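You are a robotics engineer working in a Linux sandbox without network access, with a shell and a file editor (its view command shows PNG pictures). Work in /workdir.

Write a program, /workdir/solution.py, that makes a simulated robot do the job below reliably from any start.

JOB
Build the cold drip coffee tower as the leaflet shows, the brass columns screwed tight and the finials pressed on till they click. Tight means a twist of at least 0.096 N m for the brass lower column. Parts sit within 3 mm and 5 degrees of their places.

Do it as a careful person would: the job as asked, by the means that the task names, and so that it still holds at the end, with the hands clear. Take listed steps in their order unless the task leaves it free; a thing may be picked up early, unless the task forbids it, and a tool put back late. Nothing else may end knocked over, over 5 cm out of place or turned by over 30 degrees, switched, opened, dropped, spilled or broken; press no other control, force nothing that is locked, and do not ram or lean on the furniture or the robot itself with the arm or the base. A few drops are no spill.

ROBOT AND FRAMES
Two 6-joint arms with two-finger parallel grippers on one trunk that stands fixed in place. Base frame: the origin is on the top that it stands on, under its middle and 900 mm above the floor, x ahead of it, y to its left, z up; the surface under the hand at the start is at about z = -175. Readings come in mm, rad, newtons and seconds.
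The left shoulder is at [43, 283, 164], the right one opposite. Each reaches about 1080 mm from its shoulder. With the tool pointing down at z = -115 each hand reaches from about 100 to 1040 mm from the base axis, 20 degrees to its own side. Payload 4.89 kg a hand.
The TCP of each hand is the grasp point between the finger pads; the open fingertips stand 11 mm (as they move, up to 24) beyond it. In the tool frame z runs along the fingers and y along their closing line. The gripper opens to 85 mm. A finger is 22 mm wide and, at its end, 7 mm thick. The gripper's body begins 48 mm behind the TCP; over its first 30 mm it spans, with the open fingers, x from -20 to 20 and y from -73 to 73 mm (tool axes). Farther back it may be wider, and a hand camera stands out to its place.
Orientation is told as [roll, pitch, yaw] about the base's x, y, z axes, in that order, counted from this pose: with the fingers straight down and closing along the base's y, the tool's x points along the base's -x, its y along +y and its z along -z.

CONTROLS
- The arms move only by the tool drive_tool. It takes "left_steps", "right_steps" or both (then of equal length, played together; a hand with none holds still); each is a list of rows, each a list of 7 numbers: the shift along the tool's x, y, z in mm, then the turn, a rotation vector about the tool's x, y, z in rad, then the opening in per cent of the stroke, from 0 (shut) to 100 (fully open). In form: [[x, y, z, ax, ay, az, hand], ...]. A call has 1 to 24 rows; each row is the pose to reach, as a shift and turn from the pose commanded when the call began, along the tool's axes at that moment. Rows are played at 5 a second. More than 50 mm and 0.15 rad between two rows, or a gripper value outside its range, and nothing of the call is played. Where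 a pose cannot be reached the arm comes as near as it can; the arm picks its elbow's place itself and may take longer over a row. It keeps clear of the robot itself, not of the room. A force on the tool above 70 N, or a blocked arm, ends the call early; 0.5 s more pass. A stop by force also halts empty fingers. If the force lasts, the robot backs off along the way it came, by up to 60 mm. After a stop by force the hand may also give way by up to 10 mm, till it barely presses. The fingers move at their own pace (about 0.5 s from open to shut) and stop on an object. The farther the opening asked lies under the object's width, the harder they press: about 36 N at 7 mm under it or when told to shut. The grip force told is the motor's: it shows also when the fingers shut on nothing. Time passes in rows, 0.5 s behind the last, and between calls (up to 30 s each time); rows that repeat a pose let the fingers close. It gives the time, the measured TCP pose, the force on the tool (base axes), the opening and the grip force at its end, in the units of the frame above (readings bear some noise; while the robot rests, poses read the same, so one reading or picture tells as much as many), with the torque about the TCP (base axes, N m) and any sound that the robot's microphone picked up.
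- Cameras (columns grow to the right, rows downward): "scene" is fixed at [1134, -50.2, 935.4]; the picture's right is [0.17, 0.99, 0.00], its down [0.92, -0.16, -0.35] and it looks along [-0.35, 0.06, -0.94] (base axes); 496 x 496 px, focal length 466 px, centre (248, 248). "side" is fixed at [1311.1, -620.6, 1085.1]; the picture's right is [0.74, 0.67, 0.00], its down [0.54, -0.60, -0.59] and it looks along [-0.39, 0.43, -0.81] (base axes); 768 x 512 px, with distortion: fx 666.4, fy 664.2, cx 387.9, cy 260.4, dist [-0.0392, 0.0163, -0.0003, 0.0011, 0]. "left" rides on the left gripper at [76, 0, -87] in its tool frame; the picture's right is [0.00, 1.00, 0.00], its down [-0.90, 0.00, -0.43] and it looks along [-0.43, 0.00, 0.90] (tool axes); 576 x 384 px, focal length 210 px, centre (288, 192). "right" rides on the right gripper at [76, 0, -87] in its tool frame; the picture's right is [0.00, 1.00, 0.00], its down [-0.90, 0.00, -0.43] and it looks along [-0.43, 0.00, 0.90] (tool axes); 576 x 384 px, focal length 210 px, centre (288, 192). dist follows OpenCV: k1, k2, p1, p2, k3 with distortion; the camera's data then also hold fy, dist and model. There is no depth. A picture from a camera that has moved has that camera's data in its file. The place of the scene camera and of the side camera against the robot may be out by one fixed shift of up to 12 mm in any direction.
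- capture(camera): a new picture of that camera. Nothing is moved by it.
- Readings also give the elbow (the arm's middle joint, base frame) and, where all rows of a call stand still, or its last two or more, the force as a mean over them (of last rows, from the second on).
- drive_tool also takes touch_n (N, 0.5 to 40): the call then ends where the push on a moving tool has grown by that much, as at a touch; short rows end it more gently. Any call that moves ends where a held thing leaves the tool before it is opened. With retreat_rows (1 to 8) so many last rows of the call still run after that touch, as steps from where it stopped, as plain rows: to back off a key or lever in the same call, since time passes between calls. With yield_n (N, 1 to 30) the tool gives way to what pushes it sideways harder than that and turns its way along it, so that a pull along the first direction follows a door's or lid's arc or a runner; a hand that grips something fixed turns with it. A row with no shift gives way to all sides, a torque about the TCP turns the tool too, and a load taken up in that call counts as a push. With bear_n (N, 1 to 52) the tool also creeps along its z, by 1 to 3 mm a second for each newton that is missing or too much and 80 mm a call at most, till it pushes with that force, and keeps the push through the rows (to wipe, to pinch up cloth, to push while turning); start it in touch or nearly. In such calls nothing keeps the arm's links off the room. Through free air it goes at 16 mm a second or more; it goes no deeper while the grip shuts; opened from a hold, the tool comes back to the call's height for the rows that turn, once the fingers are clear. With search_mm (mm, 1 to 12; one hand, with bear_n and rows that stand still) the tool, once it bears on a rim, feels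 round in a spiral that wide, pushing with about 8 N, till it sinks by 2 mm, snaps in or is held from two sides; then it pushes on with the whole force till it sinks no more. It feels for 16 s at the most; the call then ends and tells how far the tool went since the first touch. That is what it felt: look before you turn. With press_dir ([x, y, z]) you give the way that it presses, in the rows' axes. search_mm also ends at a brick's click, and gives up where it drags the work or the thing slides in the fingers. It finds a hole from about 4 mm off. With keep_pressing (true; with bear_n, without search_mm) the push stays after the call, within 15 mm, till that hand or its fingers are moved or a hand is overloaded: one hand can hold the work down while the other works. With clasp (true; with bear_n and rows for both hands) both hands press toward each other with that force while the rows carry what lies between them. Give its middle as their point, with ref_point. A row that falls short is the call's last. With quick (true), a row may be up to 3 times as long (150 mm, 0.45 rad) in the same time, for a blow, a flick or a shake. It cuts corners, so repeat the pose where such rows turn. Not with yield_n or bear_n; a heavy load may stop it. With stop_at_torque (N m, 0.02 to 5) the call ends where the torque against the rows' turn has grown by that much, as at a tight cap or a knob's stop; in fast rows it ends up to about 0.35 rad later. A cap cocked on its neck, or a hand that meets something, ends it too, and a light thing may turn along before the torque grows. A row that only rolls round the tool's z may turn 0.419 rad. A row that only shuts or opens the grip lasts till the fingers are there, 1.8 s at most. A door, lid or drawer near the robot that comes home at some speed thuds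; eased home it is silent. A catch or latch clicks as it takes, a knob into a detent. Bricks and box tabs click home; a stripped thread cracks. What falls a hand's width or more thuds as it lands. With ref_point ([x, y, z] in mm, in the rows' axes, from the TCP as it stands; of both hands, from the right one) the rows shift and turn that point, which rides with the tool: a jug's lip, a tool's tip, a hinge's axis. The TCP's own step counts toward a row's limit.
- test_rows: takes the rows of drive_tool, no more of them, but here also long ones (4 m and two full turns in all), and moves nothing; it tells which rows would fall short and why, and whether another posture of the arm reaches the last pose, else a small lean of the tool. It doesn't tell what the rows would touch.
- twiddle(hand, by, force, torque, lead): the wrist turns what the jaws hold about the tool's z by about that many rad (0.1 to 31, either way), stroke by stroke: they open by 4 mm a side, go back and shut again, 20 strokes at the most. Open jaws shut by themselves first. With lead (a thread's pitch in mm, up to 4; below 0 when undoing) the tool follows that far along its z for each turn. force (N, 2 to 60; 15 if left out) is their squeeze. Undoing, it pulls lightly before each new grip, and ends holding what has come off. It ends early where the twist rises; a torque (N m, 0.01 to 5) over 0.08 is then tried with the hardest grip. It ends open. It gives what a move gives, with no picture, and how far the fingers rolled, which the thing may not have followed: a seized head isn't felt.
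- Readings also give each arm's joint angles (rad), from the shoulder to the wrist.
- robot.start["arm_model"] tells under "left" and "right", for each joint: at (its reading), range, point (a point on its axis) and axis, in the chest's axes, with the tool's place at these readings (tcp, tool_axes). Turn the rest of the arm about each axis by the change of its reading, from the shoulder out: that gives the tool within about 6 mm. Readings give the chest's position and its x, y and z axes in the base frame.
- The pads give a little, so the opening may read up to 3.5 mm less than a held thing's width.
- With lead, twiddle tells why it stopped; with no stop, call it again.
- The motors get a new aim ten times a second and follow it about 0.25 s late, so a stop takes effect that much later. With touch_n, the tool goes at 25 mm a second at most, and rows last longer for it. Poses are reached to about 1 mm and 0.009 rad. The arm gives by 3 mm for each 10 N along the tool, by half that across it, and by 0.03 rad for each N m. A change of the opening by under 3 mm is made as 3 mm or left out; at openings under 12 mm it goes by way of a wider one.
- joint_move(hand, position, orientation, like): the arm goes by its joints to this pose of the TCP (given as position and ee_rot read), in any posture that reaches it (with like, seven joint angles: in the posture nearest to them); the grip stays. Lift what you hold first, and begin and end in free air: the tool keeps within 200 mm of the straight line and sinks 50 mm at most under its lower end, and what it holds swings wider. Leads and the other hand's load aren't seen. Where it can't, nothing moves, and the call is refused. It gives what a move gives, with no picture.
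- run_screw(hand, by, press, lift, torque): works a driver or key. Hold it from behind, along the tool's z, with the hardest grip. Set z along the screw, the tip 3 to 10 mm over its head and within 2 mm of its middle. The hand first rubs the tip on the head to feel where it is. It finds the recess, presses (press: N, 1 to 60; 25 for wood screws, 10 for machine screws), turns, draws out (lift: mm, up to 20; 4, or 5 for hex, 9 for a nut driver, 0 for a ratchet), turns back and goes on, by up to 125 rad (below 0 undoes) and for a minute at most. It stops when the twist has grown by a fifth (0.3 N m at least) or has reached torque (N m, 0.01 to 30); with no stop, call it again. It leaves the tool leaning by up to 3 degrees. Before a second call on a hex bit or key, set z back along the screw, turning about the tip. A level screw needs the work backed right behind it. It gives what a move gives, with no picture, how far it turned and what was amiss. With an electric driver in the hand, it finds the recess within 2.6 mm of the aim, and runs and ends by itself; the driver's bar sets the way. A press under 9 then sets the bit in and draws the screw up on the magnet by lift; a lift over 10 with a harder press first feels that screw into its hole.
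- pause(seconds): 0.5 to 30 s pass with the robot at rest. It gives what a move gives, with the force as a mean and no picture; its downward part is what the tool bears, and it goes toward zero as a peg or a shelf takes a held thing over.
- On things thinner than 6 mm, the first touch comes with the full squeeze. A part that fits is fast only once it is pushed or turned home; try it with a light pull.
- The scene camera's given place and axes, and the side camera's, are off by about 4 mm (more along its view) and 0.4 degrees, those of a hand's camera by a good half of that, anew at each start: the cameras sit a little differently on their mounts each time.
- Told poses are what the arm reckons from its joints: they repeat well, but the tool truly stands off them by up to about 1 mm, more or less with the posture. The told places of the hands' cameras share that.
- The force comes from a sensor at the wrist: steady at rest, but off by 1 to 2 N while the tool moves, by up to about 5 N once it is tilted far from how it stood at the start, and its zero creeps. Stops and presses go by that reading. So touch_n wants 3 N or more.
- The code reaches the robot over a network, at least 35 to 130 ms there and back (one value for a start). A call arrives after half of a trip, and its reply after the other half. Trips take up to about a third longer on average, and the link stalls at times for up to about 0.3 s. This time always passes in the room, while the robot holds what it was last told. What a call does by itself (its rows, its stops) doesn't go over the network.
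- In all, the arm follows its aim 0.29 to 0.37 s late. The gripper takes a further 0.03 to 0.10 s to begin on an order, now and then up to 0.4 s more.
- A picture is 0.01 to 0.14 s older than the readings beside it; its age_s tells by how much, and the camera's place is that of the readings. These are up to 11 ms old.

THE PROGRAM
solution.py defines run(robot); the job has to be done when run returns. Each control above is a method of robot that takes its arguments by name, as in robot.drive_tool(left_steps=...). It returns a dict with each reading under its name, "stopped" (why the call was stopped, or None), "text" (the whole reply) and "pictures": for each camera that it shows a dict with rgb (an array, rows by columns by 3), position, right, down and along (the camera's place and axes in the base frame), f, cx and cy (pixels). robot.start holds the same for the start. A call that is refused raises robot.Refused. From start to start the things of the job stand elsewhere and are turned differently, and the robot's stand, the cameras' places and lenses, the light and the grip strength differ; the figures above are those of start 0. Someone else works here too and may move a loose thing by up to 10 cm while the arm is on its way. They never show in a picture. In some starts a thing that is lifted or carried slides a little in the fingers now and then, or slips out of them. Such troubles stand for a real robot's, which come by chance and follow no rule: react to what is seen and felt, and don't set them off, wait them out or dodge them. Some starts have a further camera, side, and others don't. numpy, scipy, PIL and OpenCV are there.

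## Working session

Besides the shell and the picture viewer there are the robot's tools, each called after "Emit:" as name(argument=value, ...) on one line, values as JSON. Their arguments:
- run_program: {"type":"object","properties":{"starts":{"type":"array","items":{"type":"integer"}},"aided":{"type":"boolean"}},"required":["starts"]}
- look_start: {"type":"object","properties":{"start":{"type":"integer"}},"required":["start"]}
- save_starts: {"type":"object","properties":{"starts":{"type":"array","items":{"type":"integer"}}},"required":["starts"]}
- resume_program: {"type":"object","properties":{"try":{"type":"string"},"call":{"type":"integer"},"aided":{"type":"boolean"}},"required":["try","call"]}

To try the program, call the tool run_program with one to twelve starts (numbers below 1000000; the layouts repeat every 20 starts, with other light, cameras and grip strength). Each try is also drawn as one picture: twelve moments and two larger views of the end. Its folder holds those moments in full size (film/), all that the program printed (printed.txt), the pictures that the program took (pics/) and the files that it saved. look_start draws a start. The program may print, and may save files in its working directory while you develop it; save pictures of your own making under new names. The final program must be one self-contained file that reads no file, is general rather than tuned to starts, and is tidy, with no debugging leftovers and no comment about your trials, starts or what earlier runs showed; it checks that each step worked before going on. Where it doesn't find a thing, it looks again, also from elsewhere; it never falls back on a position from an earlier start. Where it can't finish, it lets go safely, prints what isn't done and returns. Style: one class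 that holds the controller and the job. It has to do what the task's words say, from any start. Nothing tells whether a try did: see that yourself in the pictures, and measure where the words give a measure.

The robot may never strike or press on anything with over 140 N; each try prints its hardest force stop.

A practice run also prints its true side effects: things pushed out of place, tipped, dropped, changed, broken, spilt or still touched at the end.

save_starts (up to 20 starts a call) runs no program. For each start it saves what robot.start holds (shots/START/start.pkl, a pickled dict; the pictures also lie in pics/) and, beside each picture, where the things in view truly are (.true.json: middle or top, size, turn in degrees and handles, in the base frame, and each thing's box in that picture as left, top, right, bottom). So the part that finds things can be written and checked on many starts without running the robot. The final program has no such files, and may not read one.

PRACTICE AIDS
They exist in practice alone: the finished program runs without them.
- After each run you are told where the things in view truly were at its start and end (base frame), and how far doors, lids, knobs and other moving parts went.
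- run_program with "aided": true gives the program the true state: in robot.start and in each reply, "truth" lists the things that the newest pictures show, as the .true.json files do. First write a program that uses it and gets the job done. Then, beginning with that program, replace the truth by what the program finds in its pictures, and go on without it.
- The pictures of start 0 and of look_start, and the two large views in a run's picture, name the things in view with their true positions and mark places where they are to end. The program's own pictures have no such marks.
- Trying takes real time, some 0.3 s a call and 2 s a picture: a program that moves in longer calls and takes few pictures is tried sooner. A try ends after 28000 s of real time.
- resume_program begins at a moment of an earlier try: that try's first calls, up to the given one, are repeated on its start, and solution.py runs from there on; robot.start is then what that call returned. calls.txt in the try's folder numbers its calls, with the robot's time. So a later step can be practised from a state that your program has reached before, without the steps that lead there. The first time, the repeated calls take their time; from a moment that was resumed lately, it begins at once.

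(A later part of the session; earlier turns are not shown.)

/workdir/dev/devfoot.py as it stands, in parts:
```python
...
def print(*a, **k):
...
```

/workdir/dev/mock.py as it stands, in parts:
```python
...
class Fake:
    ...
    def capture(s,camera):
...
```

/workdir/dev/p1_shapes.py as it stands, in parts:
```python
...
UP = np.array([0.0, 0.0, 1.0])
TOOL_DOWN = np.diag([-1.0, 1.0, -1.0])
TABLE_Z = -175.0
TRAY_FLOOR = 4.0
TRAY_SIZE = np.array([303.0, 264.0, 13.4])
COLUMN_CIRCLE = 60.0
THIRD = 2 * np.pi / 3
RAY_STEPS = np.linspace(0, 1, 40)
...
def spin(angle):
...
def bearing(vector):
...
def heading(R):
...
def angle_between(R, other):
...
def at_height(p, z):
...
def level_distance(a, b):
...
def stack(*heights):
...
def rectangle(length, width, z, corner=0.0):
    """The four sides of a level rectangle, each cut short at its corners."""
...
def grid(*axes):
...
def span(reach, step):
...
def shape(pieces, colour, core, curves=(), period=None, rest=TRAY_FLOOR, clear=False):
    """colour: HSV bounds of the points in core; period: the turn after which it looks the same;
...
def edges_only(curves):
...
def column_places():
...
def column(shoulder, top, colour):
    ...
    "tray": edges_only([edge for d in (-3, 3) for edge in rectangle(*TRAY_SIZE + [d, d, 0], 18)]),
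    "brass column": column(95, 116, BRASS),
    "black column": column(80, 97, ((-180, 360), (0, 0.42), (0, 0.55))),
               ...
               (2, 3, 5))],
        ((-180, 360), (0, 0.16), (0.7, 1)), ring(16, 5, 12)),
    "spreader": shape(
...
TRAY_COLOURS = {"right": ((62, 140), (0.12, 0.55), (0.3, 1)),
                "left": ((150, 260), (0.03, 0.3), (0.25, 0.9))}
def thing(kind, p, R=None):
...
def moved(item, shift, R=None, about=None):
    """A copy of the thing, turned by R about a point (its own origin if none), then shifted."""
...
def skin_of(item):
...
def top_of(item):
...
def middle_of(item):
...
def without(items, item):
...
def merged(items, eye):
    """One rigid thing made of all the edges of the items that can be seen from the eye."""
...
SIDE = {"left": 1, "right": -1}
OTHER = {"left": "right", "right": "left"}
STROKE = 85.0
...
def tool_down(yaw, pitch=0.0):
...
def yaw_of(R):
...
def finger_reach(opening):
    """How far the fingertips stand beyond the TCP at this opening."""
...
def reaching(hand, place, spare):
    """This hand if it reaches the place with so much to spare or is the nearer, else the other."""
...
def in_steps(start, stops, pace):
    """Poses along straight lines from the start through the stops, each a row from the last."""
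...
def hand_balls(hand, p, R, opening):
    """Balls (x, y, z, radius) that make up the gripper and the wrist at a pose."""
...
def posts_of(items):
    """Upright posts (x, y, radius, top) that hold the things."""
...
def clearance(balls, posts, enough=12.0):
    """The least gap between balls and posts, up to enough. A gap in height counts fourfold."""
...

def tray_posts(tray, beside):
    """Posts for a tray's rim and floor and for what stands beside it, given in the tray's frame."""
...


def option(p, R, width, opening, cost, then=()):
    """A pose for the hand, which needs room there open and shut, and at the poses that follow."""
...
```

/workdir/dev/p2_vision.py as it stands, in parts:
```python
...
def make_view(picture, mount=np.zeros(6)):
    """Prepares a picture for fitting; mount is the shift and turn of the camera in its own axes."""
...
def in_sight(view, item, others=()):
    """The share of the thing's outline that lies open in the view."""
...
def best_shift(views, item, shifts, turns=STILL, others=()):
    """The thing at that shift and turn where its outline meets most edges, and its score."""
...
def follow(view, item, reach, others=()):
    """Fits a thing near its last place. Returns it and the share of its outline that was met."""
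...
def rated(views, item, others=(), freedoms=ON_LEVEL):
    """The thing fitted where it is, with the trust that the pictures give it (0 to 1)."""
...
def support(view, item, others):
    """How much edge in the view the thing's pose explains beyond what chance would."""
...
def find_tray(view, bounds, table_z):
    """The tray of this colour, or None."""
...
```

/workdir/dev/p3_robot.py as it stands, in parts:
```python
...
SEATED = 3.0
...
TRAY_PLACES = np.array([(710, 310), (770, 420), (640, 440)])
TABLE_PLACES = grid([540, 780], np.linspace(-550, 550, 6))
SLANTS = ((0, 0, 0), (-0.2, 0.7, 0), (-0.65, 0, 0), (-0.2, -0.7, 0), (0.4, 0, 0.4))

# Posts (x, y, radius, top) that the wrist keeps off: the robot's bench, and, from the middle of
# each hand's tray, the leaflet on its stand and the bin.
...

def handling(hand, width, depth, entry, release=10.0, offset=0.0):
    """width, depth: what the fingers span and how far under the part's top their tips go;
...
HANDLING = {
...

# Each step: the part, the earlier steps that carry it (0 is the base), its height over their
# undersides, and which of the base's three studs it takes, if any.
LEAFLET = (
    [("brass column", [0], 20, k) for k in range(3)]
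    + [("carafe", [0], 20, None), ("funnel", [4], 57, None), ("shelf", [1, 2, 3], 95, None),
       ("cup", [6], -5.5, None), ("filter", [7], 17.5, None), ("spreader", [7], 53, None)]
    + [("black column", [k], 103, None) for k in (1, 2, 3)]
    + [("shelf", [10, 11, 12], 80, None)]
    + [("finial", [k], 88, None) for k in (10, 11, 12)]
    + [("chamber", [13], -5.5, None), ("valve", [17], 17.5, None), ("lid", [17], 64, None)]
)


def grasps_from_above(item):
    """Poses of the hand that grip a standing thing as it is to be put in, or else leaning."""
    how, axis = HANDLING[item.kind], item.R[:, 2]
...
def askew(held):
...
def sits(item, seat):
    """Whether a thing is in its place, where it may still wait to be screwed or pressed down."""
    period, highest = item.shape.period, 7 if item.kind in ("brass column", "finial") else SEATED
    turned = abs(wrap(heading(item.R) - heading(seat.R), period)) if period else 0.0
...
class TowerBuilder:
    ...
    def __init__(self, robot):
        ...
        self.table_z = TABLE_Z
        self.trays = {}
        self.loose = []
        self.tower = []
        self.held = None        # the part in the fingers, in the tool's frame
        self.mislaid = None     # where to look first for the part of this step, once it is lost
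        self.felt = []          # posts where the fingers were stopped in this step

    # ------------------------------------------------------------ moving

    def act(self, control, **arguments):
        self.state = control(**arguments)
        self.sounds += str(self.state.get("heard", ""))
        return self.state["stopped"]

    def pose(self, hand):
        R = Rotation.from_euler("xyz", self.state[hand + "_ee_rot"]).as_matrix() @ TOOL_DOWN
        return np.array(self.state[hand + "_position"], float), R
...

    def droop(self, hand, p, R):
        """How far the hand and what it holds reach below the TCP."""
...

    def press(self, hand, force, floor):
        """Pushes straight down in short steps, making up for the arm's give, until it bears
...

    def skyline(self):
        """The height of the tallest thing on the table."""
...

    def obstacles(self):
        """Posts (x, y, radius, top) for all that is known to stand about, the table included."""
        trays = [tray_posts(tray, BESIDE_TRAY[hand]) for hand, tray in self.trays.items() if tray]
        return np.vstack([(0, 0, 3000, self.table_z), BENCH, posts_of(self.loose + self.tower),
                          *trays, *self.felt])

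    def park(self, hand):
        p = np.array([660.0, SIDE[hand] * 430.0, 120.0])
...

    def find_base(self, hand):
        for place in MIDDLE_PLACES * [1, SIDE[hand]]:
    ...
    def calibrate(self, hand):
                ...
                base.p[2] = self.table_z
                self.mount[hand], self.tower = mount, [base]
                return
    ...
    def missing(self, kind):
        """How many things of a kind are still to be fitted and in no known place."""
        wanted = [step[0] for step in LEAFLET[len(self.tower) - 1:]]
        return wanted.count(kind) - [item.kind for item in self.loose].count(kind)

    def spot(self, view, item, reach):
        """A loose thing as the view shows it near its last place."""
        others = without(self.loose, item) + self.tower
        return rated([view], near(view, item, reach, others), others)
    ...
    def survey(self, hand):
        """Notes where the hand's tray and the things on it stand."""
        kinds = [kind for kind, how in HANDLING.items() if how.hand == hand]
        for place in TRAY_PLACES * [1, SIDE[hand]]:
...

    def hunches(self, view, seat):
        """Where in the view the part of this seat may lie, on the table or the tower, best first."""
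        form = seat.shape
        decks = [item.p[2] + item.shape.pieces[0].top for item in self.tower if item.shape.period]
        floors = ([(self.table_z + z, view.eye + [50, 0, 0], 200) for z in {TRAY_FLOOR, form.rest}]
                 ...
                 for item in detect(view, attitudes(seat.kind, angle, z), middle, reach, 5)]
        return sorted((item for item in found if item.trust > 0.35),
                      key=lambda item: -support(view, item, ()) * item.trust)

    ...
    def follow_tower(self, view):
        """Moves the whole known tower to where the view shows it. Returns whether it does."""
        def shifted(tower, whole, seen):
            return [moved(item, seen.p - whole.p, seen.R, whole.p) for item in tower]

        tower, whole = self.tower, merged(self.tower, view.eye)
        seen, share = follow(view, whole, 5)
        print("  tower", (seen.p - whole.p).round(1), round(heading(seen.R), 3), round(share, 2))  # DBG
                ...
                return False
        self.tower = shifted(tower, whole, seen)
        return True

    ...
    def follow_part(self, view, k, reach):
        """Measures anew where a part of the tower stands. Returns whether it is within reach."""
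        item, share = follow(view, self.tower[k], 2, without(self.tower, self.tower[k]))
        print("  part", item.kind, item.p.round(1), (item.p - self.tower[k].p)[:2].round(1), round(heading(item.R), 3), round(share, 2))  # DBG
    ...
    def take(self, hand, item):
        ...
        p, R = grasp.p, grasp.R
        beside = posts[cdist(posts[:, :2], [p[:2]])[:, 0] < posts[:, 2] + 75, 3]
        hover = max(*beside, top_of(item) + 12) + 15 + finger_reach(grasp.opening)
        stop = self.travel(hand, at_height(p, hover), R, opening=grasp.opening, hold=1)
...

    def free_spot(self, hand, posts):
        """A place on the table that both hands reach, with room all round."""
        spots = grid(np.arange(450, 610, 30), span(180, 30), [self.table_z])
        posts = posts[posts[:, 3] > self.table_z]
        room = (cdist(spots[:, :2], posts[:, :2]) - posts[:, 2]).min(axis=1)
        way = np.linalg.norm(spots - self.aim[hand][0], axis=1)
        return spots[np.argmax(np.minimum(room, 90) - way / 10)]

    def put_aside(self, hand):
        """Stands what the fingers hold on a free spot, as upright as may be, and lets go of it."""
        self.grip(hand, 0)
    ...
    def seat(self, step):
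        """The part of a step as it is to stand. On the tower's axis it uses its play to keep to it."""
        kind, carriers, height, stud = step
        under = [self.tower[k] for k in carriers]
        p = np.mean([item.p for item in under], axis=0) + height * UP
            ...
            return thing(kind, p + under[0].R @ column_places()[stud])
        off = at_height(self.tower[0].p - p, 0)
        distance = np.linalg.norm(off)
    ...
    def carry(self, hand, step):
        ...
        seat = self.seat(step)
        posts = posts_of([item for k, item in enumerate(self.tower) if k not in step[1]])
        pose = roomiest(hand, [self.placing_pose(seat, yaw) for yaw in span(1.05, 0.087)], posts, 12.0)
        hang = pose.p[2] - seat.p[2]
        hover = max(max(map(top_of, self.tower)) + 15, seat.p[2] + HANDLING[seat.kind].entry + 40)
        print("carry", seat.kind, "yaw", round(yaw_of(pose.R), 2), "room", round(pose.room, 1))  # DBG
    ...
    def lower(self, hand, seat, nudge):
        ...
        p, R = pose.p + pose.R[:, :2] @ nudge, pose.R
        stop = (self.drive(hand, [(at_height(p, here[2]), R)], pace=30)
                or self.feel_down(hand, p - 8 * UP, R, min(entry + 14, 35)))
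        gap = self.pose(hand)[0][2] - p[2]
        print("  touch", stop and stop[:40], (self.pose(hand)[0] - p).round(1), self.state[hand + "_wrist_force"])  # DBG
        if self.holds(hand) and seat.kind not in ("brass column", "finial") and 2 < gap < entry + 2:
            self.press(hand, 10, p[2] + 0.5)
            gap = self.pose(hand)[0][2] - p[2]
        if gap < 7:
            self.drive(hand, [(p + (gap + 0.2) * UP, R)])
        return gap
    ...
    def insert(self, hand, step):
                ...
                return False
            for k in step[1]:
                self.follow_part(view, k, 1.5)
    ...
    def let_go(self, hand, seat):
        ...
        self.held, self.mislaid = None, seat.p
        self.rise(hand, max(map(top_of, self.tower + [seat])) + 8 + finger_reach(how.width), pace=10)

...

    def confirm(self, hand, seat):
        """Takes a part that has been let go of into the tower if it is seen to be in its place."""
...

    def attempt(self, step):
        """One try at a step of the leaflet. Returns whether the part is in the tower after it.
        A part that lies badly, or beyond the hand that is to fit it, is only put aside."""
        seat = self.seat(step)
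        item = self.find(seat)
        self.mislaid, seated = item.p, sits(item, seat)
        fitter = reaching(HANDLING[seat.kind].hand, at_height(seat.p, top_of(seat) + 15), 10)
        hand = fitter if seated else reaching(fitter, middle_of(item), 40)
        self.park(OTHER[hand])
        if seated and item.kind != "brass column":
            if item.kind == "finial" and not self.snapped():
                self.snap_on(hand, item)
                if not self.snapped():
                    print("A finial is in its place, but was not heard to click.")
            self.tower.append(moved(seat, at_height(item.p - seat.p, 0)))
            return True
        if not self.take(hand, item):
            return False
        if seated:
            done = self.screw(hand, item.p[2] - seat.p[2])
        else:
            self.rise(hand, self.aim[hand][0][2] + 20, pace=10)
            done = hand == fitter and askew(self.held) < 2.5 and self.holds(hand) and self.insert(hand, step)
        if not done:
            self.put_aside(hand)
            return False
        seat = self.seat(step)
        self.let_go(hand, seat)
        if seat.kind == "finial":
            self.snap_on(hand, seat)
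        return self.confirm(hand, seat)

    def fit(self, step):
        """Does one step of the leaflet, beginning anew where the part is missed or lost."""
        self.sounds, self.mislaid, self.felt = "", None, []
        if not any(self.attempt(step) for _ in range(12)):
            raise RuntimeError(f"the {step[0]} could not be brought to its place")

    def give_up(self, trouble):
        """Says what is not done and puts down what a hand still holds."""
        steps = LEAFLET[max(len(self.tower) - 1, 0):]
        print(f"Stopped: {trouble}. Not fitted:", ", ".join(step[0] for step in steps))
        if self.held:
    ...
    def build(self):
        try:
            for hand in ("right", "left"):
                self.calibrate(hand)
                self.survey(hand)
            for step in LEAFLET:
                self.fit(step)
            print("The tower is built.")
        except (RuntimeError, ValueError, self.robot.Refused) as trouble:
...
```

View /workdir/v/a.png

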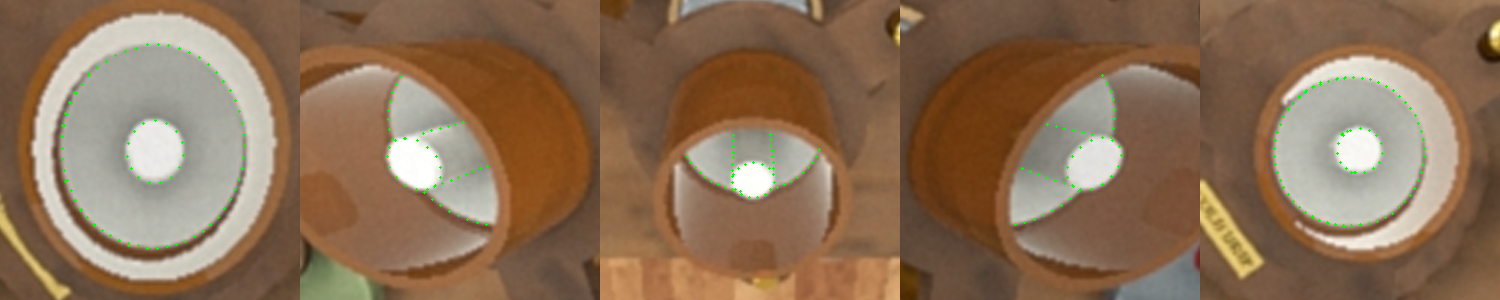

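```bash
cd /workdir && python3 - <<'E'
def sub(s,a,b,n=1):
    assert s.count(a)>=1,a
    if n==1: assert s.count(a)==1,(s.count(a),a)
    return s.replace(a,b)
def between(s,a,b,new):
    i=s.index(a); j=s.index(b,i); return s[:i]+new+s[j:]
p='/workdir/dev/p1_shapes.py'; s=open(p).read()
s=sub(s,"(0, 0.16), (0.7, 1))","(0, 0.16), (0.63, 1))")
s=sub(s,"COLUMN_CIRCLE = 60.0\n","LEAFLET_CORNERS = np.array([(0, -212, 0), (0, 212, 0), (-152, 212, 265), (-152, -212, 265)], float)\nCOLUMN_CIRCLE = 60.0\n")
s=sub(s,'''    "brass column": column(''','''    "leaflet": edges_only(list(map(line, LEAFLET_CORNERS, np.roll(LEAFLET_CORNERS, 1, axis=0)))),
    "brass column": column(''')
s=between(s,"def tray_posts","def option(",'''def height_near(posts, place, reach):
    """The highest top of the posts within reach of a place."""
    return posts[cdist(posts[:, :2], [place[:2]])[:, 0] < posts[:, 2] + reach, 3].max(initial=TABLE_Z)


def posts_at(item, posts):
    """Posts that are given in a thing's frame, in the base frame."""
    return np.insert(posts[:, [0, 1, 3]] @ item.R.T + item.p, 2, posts[:, 2], axis=1)


BENCH_POSTS = grid([100], span(700, 100), [140], [0])
LEAFLET_POSTS = np.vstack([grid([-152 * k], span(210, 21), [15], [265 * min(k, 1) + 15])
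                           for k in np.arange(9) / 7])
TRAY_POSTS = np.vstack([np.insert(points, 2, 3.5, axis=1) for points, _ in rectangle(*TRAY_SIZE)]
                       + [grid(span(120, 30), span(105, 35), [25], [TRAY_FLOOR])])
BASKET_POSTS = grid(span(240, 60), [-235, -295, -355], [45], [120])     # from the right tray's middle


''')
open(p,'w').write(s)

p='/workdir/dev/p2_vision.py'; s=open(p).read()
s+='''

def find_leaflet(views):
    """The leaflet, which leans on its stand behind the left tray."""
    places = grid(np.arange(380, 610, 4), np.arange(0, 400, 4), [0])
    return best_shift(views, thing("leaflet", TABLE_Z * UP), places, stack(*span(0.44, 0.02)))[0]
'''
open(p,'w').write(s)

p='/workdir/dev/p3_robot.py'; s=open(p).read()
s=between(s,"# Posts (x, y, radius, top) that the wrist","def handling","\n")
s=sub(s,"TABLE_PLACES = grid([540, 780], np.linspace(-550, 550, 6))","TABLE_PLACES = np.vstack([grid([540, 780], np.linspace(-550, 550, 6)), grid([330], [-500, -250])])")
s=between(s,"# Each step: the part","def grasps_from_above",'''# Each step: the part, the earlier steps that carry it (0 is the base), its height over their
# undersides, and which of the base's three studs it takes, if any.
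STEPS = [Record(number=number, kind=kind, carriers=carriers, height=height, stud=stud)
         for number, (kind, carriers, height, stud) in enumerate(
    [("brass column", [0], 20, k) for k in range(3)]
    + [("carafe", [0], 20, None), ("funnel", [4], 57, None), ("shelf", [1, 2, 3], 95, None),
       ("cup", [6], -5.5, None), ("filter", [7], 17.5, None), ("spreader", [7], 53, None)]
    + [("black column", [k], 103, None) for k in (1, 2, 3)]
    + [("shelf", [10, 11, 12], 80, None)]
    + [("finial", [k], 88, None) for k in (10, 11, 12)]
    + [("chamber", [13], -5.5, None), ("valve", [17], 17.5, None), ("lid", [17], 64, None)], start=1)]
FASTENED = ("brass column", "finial")


''')
s=sub(s,'''7 if item.kind in ("brass column", "finial") else SEATED''','''7 if item.kind in FASTENED else SEATED''')
s=sub(s,'''        self.trays = {}
        self.loose = []
        self.tower = []
''','''        self.fixtures = BENCH_POSTS
        self.loose = []
        self.tower = {}         # the fitted parts, by the numbers of their steps
''')
s=sub(s,'''        self.felt = []          # posts where the fingers were stopped in this step
''','''        self.felt = []          # posts where the fingers were stopped in this step

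    def fitted(self):
        return list(self.tower.values())

    def things(self):
        return self.loose + self.fitted()

    def to_do(self):
        return [step for step in STEPS if step.number not in self.tower]
''')
s=between(s,"    def droop(","    def press(",'''    def safe_height(self, hand, p, R):
        """How high the TCP must be at this place for the hand and its load to pass over all."""
        balls = hand_balls(hand, p, R, 0.0)
        if self.held:
            balls = np.vstack([balls, np.insert(p + skin_of(self.held) @ R.T, 3, 0, axis=1)])
        skyline = max([self.table_z + 125] + [top_of(item) for item in self.things()])
        tall = self.fixtures[self.fixtures[:, 3] > skyline]
        over = cdist(balls[:, :2], tall[:, :2]) < balls[:, 3:] + tall[:, 2] + 25
        under = np.where(over, tall[:, 3], skyline).max(axis=1, initial=skyline)
        return p[2] + 20 + (under - balls[:, 2] + balls[:, 3]).max()

    def travel(self, hand, p, R, **options):
        """Goes to a pose over all that stands about, turning the wrist through its middle."""
        start, start_R = self.aim[hand]
        ways = [start_R, R]
        if angle_between(start_R, R) > 1.2 or abs(yaw_of(start_R) - yaw_of(R)) > 2:
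            ways.insert(1, tool_down((yaw_of(start_R) + yaw_of(R)) / 2))
        direct = in_steps(self.aim[hand], list(zip(np.linspace(start, p, len(ways)), ways)), 45)
        level = max(min(start[2], p[2]), *(self.safe_height(hand, *pose) for pose in direct))
        first, last = (at_height(q, max(q[2], level)) for q in (start, p))
        stops = list(zip(np.linspace(first, last, len(ways)), ways))
        return self.drive(hand, stops[int(first[2] < start[2] + 1):] + [(p, R)], **options)

''')
s=between(s,"    def skyline(","    def park(",'''    def obstacles(self):
        """Posts (x, y, radius, top) for all that is known to stand about, the table included."""
        return np.vstack([(0, 0, 3000, self.table_z), self.fixtures, posts_of(self.things()), *self.felt])

''')
s=sub(s,"    def find_base(self, hand):",'''    def note_leaflet(self):
        for hand in SIDE:
            self.park(hand)
        replies = self.robot.start, self.robot.capture(camera="scene")
        leaflet = find_leaflet([make_view(reply["pictures"]["scene"]) for reply in replies])
        print("leaflet", leaflet.p, round(heading(leaflet.R), 2))  # DBG
        self.fixtures = np.vstack([self.fixtures, posts_at(leaflet, LEAFLET_POSTS)])

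    def find_base(self, hand):''')
s=sub(s,"self.mount[hand], self.tower = mount, [base]","self.mount[hand], self.tower[0] = mount, base")
s=sub(s,'''        wanted = [step[0] for step in LEAFLET[len(self.tower) - 1:]]
        return wanted.count(kind) - [item.kind for item in self.loose].count(kind)''','''        return sum(step.kind == kind for step in self.to_do()) - sum(item.kind == kind for item in self.loose)''')
s=sub(s,"without(self.loose, item) + self.tower","without(self.things(), item)",2)
s=sub(s,"self.loose + self.tower","self.things()",2)
s=between(s,"        kinds = [kind for kind, how in HANDLING","    def hunches(",'''        kinds, tray = [kind for kind, how in HANDLING.items() if how.hand == hand], None
        for place in TRAY_PLACES * [1, SIDE[hand]]:
            view = self.overlook(hand, place)
            tray = tray or find_tray(view, TRAY_COLOURS[hand], self.table_z)
            print("tray", hand, tray and (tray.p.round(1), round(heading(tray.R), 3)))  # DBG
            self.take_stock(view, kinds)
            if tray and not any(map(self.missing, kinds)):
                break
        if tray:
            posts = np.vstack([TRAY_POSTS, BASKET_POSTS]) if hand == "right" else TRAY_POSTS
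            self.fixtures = np.vstack([self.fixtures, posts_at(tray, posts)])

''')
s=sub(s,"for item in self.tower if item.shape.period]","for item in self.fitted() if item.shape.period]")
s=sub(s,'''        return sorted((item for item in found if item.trust > 0.35),
                      key=lambda item: -support(view, item, ()) * item.trust)''','''        found = [item for item in found
                 if item.trust > 0.35 and height_near(self.fixtures, middle_of(item), 0) < self.table_z + 60]
        return sorted(found, key=lambda item: -support(view, item, ()) * item.trust)''')
s=between(s,"        def shifted(tower, whole, seen):","        seen, share = follow(view, whole, 5)",'''        def shifted(tower, whole, seen):
            return [moved(item, seen.p - whole.p, seen.R, whole.p) for item in tower]

        tower, whole = self.fitted(), merged(self.fitted(), view.eye)
''')
s=sub(s,"        self.tower = shifted(tower, whole, seen)\n","        self.tower = dict(zip(self.tower, shifted(tower, whole, seen)))\n")
s=sub(s,"without(self.tower, self.tower[k]))","without(self.fitted(), self.tower[k]))")
s=sub(s,'''        beside = posts[cdist(posts[:, :2], [p[:2]])[:, 0] < posts[:, 2] + 75, 3]
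        hover = max(*beside, top_of(item) + 12) + 15 + finger_reach(grasp.opening)''','''        hover = max(height_near(posts, p, 75), top_of(item) + 12) + 15 + finger_reach(grasp.opening)''')
s=between(s,"    def free_spot(","    def put_aside(",'''    def free_spot(self, hand, posts):
        """A place on the table nearby that has room for a part and for either hand over it."""
        def merit(spot):
            balls = [hand_balls(either, spot + 40 * UP, TOOL_DOWN, STROKE) for either in SIDE]
            room = clearance(np.vstack([*balls, (*spot + 70 * UP, 70)]), posts[1:], 20)
            return room - level_distance(spot, self.aim[hand][0]) / 30

        return max(grid(np.arange(440, 570, 30), np.arange(-300, 0, 30), [self.table_z]), key=merit)

''')
s=between(s,"        kind, carriers, height, stud = step\n","        off = at_height(self.tower[0].p - p, 0)",'''        kind, under = step.kind, [self.tower[k] for k in step.carriers]
        p = np.mean([item.p for item in under], axis=0) + step.height * UP
        if len(under) == 3:
            bearings = np.array([bearing(item.p - p) for item in under])
            return thing(kind, p, spin(np.angle(np.exp(3j * bearings).sum()) / 3))
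        if step.stud is not None:
            return thing(kind, p + under[0].R @ column_places()[step.stud])
''')
s=sub(s,"for k, item in enumerate(self.tower) if k not in step[1]])","for k, item in self.tower.items() if k not in step.carriers])")
s=sub(s,"max(max(map(top_of, self.tower)) + 15,","max(max(map(top_of, self.fitted())) + 15,")
s=sub(s,'''        stop = (self.drive(hand, [(at_height(p, here[2]), R)], pace=30)
                or self.feel_down(hand, p - 8 * UP, R, min(entry + 14, 35)))''','''        end = -8 if seat.kind in FASTENED else 0.7
        stop = (self.drive(hand, [(at_height(p, here[2]), R)], pace=30)
                or self.feel_down(hand, p + end * UP, R, min(entry + 6, 27) - end))''')
s=sub(s,'''seat.kind not in ("brass column", "finial") and 2 < gap''','''seat.kind not in FASTENED and 2 < gap''')
s=sub(s,"        if gap < 7:\n","        if stop and gap < 7:\n")
s=sub(s,"            for k in step[1]:","            for k in step.carriers:")
s=sub(s,"max(map(top_of, self.tower + [seat]))","max(map(top_of, self.fitted() + [seat]))")
s=between(s,"    def confirm(","    def attempt(",'''    def confirm(self, hand, step, seat):
        """Takes a part that has been let go of into the tower if it is seen to be in its place."""
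        self.rise(hand, self.aim[hand][0][2] + 25, opening=STROKE, hold=1)
        self.tower[step.number] = seat
        view = self.see_tower(hand)
        there = self.follow_part(view, step.number, 2.5)
        if not (self.snapped() if seat.kind == "finial" else there):
            del self.tower[step.number]
        if seat.kind == "black column" and "thud" in self.sounds:
            self.forget_fallen(view)

    def forget_fallen(self, view):
        """Takes the free-standing parts out of the tower that the view shows to be knocked off."""
        for k, item in list(self.tower.items()):
            others = without(self.fitted(), item)
            if (item.kind in ("spreader", "black column") and in_sight(view, item, others) > 0.3
                    and rated([view], item, others).trust < 0.45):
                print("!! fallen", k, item.kind)  # DBG
                del self.tower[k]

''')
s=between(s,"    def attempt(","    def give_up(",'''    def attempt(self, step):
        """One try at a step of the leaflet. A part that lies badly, or beyond the hand that is to
        fit it, is only put aside."""
        seat = self.seat(step)
        item = self.find(seat)
        self.mislaid, seated = item.p, sits(item, seat)
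        fitter = reaching(HANDLING[seat.kind].hand, at_height(seat.p, top_of(seat) + 15), 10)
        hand = fitter if seated else reaching(fitter, middle_of(item), 40)
        self.park(OTHER[hand])
        if seated and item.kind != "brass column":
            if item.kind == "finial" and not self.snapped():
                self.snap_on(hand, item)
                if not self.snapped():
                    print("A finial is in its place, but was not heard to click.")
            self.tower[step.number] = moved(seat, at_height(item.p - seat.p, 0))
            return
        if not self.take(hand, item):
            return
        if seated:
            done = self.screw(hand, item.p[2] - seat.p[2])
        else:
            self.rise(hand, self.aim[hand][0][2] + 20, pace=10)
            done = hand == fitter and askew(self.held) < 2.5 and self.holds(hand) and self.insert(hand, step)
        if not done:
            self.put_aside(hand)
            return
        seat = self.seat(step)
        self.let_go(hand, seat)
        if seat.kind == "finial":
            self.snap_on(hand, seat)
        self.confirm(hand, step, seat)

    def fit(self, step):
        """Does one step of the leaflet, beginning anew where the part is missed or lost."""
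        self.sounds, self.mislaid, self.felt = "", None, []
        for _ in range(12):
            self.attempt(step)
            if step.number in self.tower:
                return
        raise RuntimeError(f"the {step.kind} could not be brought to its place")

''')
s=sub(s,'''        steps = LEAFLET[max(len(self.tower) - 1, 0):]
        print(f"Stopped: {trouble}. Not fitted:", ", ".join(step[0] for step in steps))''','''        print(f"Stopped: {trouble}. Not fitted:", ", ".join(step.kind for step in self.to_do()))''')
s=sub(s,'''            for hand in ("right", "left"):
                self.calibrate(hand)
                self.survey(hand)
            for step in LEAFLET:
                self.fit(step)
''','''            self.note_leaflet()
            for hand in ("right", "left"):
                self.calibrate(hand)
                self.survey(hand)
            for _ in range(len(STEPS) + 6):
                if self.to_do():
                    self.fit(self.to_do()[0])
            if self.to_do():
                raise RuntimeError("parts keep falling off the tower")
''')
open(p,'w').write(s)
E
grep -n "LEAFLET\b\|self.tower" dev/p3_robot.py | cut -c1-150
```

```text
143:        self.tower = {}         # the fitted parts, by the numbers of their steps
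149:        return list(self.tower.values())
155:        return [step for step in STEPS if step.number not in self.tower]
312:                if not self.tower:
315:                self.mount[hand], self.tower[0] = mount, base
368:                  + [(z, self.tower[0].p, 48) for z in decks + [seat.p[2] + HANDLING[seat.kind].entry]])
422:        item = min(known, key=lambda item: level_distance(item.p, self.tower[0].p))
442:        self.tower = dict(zip(self.tower, shifted(tower, whole, seen)))
458:        item, share = follow(view, self.tower[k], 2, without(self.fitted(), self.tower[k]))
459:        print("  part", item.kind, item.p.round(1), (item.p - self.tower[k].p)[:2].round(1), round(heading(item.R), 3), round(share, 2))  # DBG
460:        there = share > 0.45 and level_distance(item.p, self.tower[k].p) < reach
462:            self.tower[k] = item
564:        kind, under = step.kind, [self.tower[k] for k in step.carriers]
571:        off = at_height(self.tower[0].p - p, 0)
585:        posts = posts_of([item for k, item in self.tower.items() if k not in step.carriers])
684:        self.tower[step.number] = seat
688:            del self.tower[step.number]
694:        for k, item in list(self.tower.items()):
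699:                del self.tower[k]
715:            self.tower[step.number] = moved(seat, at_height(item.p - seat.p, 0))
738:            if step.number in self.tower:
```

```bash
cd /workdir; wc -l dev/*.py dev/mk.sh; cat dev/mk.sh; cat dev/devfoot.py; cat dev/scen.txt; cat dev/mock.py
```

```text
    89 dev/devfoot.py
    92 dev/dims.py
    48 dev/dims2.py
    51 dev/dims3.py
    35 dev/mock.py
    31 dev/off.py
   488 dev/p1_shapes.py
   350 dev/p2_vision.py
   773 dev/p3_robot.py
    17 dev/t2.py
    13 dev/t3.py
    36 dev/t4.py
    26 dev/t5.py
    22 dev/t_cal.py
    26 dev/t_cal2.py
    22 dev/t_cent.py
    19 dev/t_detect.py
    26 dev/t_held.py
    27 dev/t_tray.py
    27 dev/t_tray2.py
    10 dev/mk.sh
  2228 total
#!/bin/bash
# mk.sh [final | dev | resume RUN CALL]   (scenarios in scen.txt)
cd /workdir/dev
cat p1_shapes.py p2_vision.py p3_robot.py > ../solution.py
case "$1" in
 final) sed -i '/# DBG$/d' ../solution.py;;
 dev) printf "\n_N0 = 0\n_RESUME = None\n" >> ../solution.py; cat scen.txt devfoot.py >> ../solution.py;;
 resume) printf "\n_N0 = $3\n_RESUME = '/workdir/runs/$2/state$3.pkl'\n" >> ../solution.py; cat scen.txt devfoot.py >> ../solution.py;;
esac
python3 -c "import ast;ast.parse(open('../solution.py').read())"


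# ================================================================ development harness
import pickle as _pk, time as _tm, traceback as _tb, sys as _sys, builtins as _bi
_LAY = [[669,-48],[684,-48],[715,-118],[659,-76],[730,-69],[779,-84],[757,-57],[748,-54],[672,-100],[708,-86],[713,-51],[775,-89],[713,-73],[768,-15],[665,1],[700,-113],[669,-132],[770,-23],[758,-55],[769,-95]]
_dbg = None
def print(*a, **k):
    _bi.print(*a, file=_dbg); _dbg.flush()
    if str(a[0]).startswith(('Stopped', 'The tower', 'A finial', '!!')): _bi.print(*a)
class _Proxy:
    def __init__(s, r):
        s._r = r; s.start = r.start; s.Refused = r.Refused; s.n = _N0; s.log = []; s.drop = None; s.b = None
    def raw(s, name, **kw):
        r = getattr(s._r, name)(**kw); s.n += 1
        s.log.append((s.n, name, kw, r))
        extra = [l for l in r['text'].split('\n') if ('out of reach' in l or not l.startswith(('left', 'right', 'chest', 't:', 'fingers rolled', 'strokes'))) and name != 'capture' and 'changed by as much' not in l]
        if extra: print('      #%d' % s.n, name, [e[:130] for e in extra])
        if name == 'capture':
            print('      pic #%d' % s.n)
            b = s.b; lite = lambda t: (t.kind, t.p, t.R)
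            r['_known'] = dict(tower=[lite(t) for t in b.tower], loose=[lite(t) for t in b.loose], held=b.held and lite(b.held), mount=dict(b.mount), table_z=b.table_z)
        return r
    def __getattr__(s, name):
        def call(**kw):
            if name == 'drive_tool' and s.drop is not None:
                key = [k for k in kw if k.endswith('_steps')][0]; rows = kw[key]; k = int(s.drop * (len(rows) - 1)); s.drop = None
                wide = min(100, (s.b.width(key[:-6]) + 10) / .85)
                rows = rows[:k] + [r[:6] + [wide] for r in (rows[k:] + rows[-1:])[:2]]
                s.raw(name, **{key: rows[:24]})
                r = dict(s.raw(name, **{key: [[0] * 7]})); r['stopped'] = 'harness drop'
                print('!! dropped at', r[key[:-6] + '_position'], 'call', s.n)
                return r
            return s.raw(name, **kw)
        return call
def run(robot):
    global _dbg
    _dbg = open('debug.txt', 'w')
    px = _Proxy(robot); b = px.b = TowerBuilder(px); t0 = _tm.time(); c0 = _tm.process_time()
    base = [t['centre'][:2] for t in robot.start.get('truth', []) if 'base' in t['name']]
    lay = int(np.argmin(np.linalg.norm(np.array(_LAY) - base[0], axis=1))) if base else -1
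    scen = dict(_SCEN.get(lay if not _RESUME else 'resume', {})); print('!! layout', lay, scen)
    keep = ('aim', 'opening', 'mount', 'table_z', 'trays', 'loose', 'tower', 'held', 'mislaid', 'felt', 'sounds')
    old = {k: getattr(b, k) for k in ('fit', 'attempt', 'carry', 'confirm', 'screw', 'calibrate', 'survey', 'park')}
    def fit(step):
        print('--- step', len(b.tower), step[0], 'call', px.n, 't', b.state['t'], 'real %.0f cpu %.0f' % (_tm.time() - t0, _tm.process_time() - c0))
        if len(b.tower) > scen.get('stop', 99): raise RuntimeError('dev stop')
        b.tries = 0
        old['fit'](step)
        if b.tries > 1: print('!! step', len(b.tower) - 1, step[0], 'took', b.tries, 'attempts')
    def attempt(step):
        b.tries += 1
        _pk.dump({k: vars(b)[k] for k in keep}, open('state%d.pkl' % px.n, 'wb'))
        print(' -- attempt', b.tries, 'call', px.n)
        return old['attempt'](step)
    def carry(hand, step):
        if isinstance(scen.get(len(b.tower)), float): px.drop = scen.pop(len(b.tower))
        return old['carry'](hand, step)
    def confirm(hand, seat):
        k = len(b.tower); ok = old['confirm'](hand, seat)
        if scen.get(k) == 'unconfirm' and ok:
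            scen.pop(k); b.tower.pop(); return False
        return ok
    def screw(hand, gap):
        k = len(b.tower); ok = old['screw'](hand, gap)
        if scen.get(k) == 'torque':
            b.grip(hand, 0); r = px.raw('pause', seconds=1); print('!! torque0', r[hand + '_ft_torque'], r[hand + '_ee_rot'])
            sign = -1
            for i in range(12):
                p, R = b.aim[hand]; b.drive(hand, [(p, R @ turn([0, 0, sign * 0.012]))], hold=2)
                print('!! torque', i, b.state[hand + '_ft_torque'], b.state[hand + '_ee_rot'])
        if scen.get(k) == 'unscrew':
            scen.pop(k); b.unscrew(hand); return False
        return ok
    b.fit, b.attempt, b.carry, b.confirm, b.screw = fit, attempt, carry, confirm, screw
    try:
        if _RESUME:
            vars(b).update(_pk.load(open(_RESUME, 'rb')))
            for t in b.loose + b.tower: t.shape = SHAPES[t.kind]
            if isinstance(b.mislaid, list): b.mislaid = b.mislaid[0] if b.mislaid else None
            step = LEAFLET[len(b.tower) - 1]; b.tries = 0
            if not any(b.attempt(step) for _ in range(8)): raise RuntimeError('resume failed')
            for step in LEAFLET[len(b.tower) - 1:]: b.fit(step)
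            for h in SIDE: b.park(h)
        else:
            b.build()
    except Exception:
        print('!!', _tb.format_exc())
    print('!! end call', px.n, 'sim %.0f real %.0f cpu %.0f' % (b.state['t'], _tm.time() - t0, _tm.process_time() - c0))
    _pk.dump((robot.start, px.log), open('log.pkl', 'wb'))
_SCEN = {12: {1: 0.3, 2: 0.6, 14: 0.5, 17: 0.7}, 13: {1: 0.5, 3: 0.8, 15: 0.9, 18: 0.7}, 14: {2: 0.4, 3: 0.95, 16: 0.7, 19: 0.7},
 15: {1: 0.85, 4: 0.6, 10: 0.8, 14: 0.8}, 16: {2: 0.75, 7: 0.6, 11: 0.5, 15: 0.6}, 17: {3: 0.6, 8: 0.6, 12: 0.9, 16: 0.95},
 18: {k: 'unconfirm' for k in (4, 8, 9, 10, 13, 14, 17, 18, 19)},
 19: {k: 1.0 for k in (10, 13, 14, 17, 18, 19)}, 0: {1: 1.0, 5: 0.8, 9: 0.8, 18: 0.4}, 1: {2: 1.0, 6: 0.8, 17: 0.4, 19: 0.9},
 2: {3: 0.2, 4: 0.9, 13: 0.5, 14: 0.3}, 3: {1: 0.65, 7: 0.85, 8: 0.9, 18: 0.9}}
"""crash test: a fake robot that follows rows and shows the nearest logged picture"""
import sys,os,pickle,numpy as np
run_=sys.argv[1]
os.makedirs('/tmp/mock',exist_ok=True); os.chdir('/tmp/mock')
exec(open('/workdir/solution.py').read())
st,log=pickle.load(open(f'/workdir/runs/{run_}/log.pkl','rb'))
class Fake:
    class Refused(Exception): pass
    def __init__(s):
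        s.start=st; s.S={k:v for k,v in st.items() if k not in('pictures','truth','arm_model')}; s.last=0
        s.P={h:(np.array(st[h+'_position']),TOOL_DOWN.copy()) for h in SIDE}
    def rep(s,**e):
        for h in SIDE:
            s.S[h+'_position']=s.P[h][0].tolist(); s.S[h+'_ee_rot']=Rotation.from_matrix(s.P[h][1]@TOOL_DOWN).as_euler('xyz').tolist()
        return {**s.S,'stopped':None,'text':'t:',**e}
    def drive_tool(s,**kw):
        for h in SIDE:
            if h+'_steps' in kw:
                r=np.array(kw[h+'_steps'][-1]); p,R=s.P[h]; s.P[h]=(p+R@r[:3],R@turn(r[3:6]))
                w=r[6]*.85
                if w==0: w=s.S[h+'_gripper_width']-(15 if s.shut!=h else 0); s.shut=h
                else: s.shut=None
                s.S[h+'_gripper_width']=w
        return s.rep(heard='click')
    shut=None
    def twiddle(s,**kw): return s.rep(**{'stopped':'torque asked','fingers rolled':18})
    def pause(s,**kw): return s.rep()
    def capture(s,camera):
        eye=s.P[camera][0]+s.P[camera][1]@LENS
        c=[(np.linalg.norm(np.array(r['pictures'][camera]['position'])-eye)+30*np.linalg.norm(np.array(r['pictures'][camera]['right'])-s.P[camera][1][:,1])+0.5*abs(n-s.last),n,r) for n,name,kw,r in log if name=='capture' and kw['camera']==camera]
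        _,s.last,r=min(c,key=lambda t:t[0])
        v=make_view(r['pictures'][camera]); R=v.told_axes.T@LENS_AXES; s.P[camera]=(v.told_eye-R@LENS,R)
        return r
SEATED=99
run(Fake())
```

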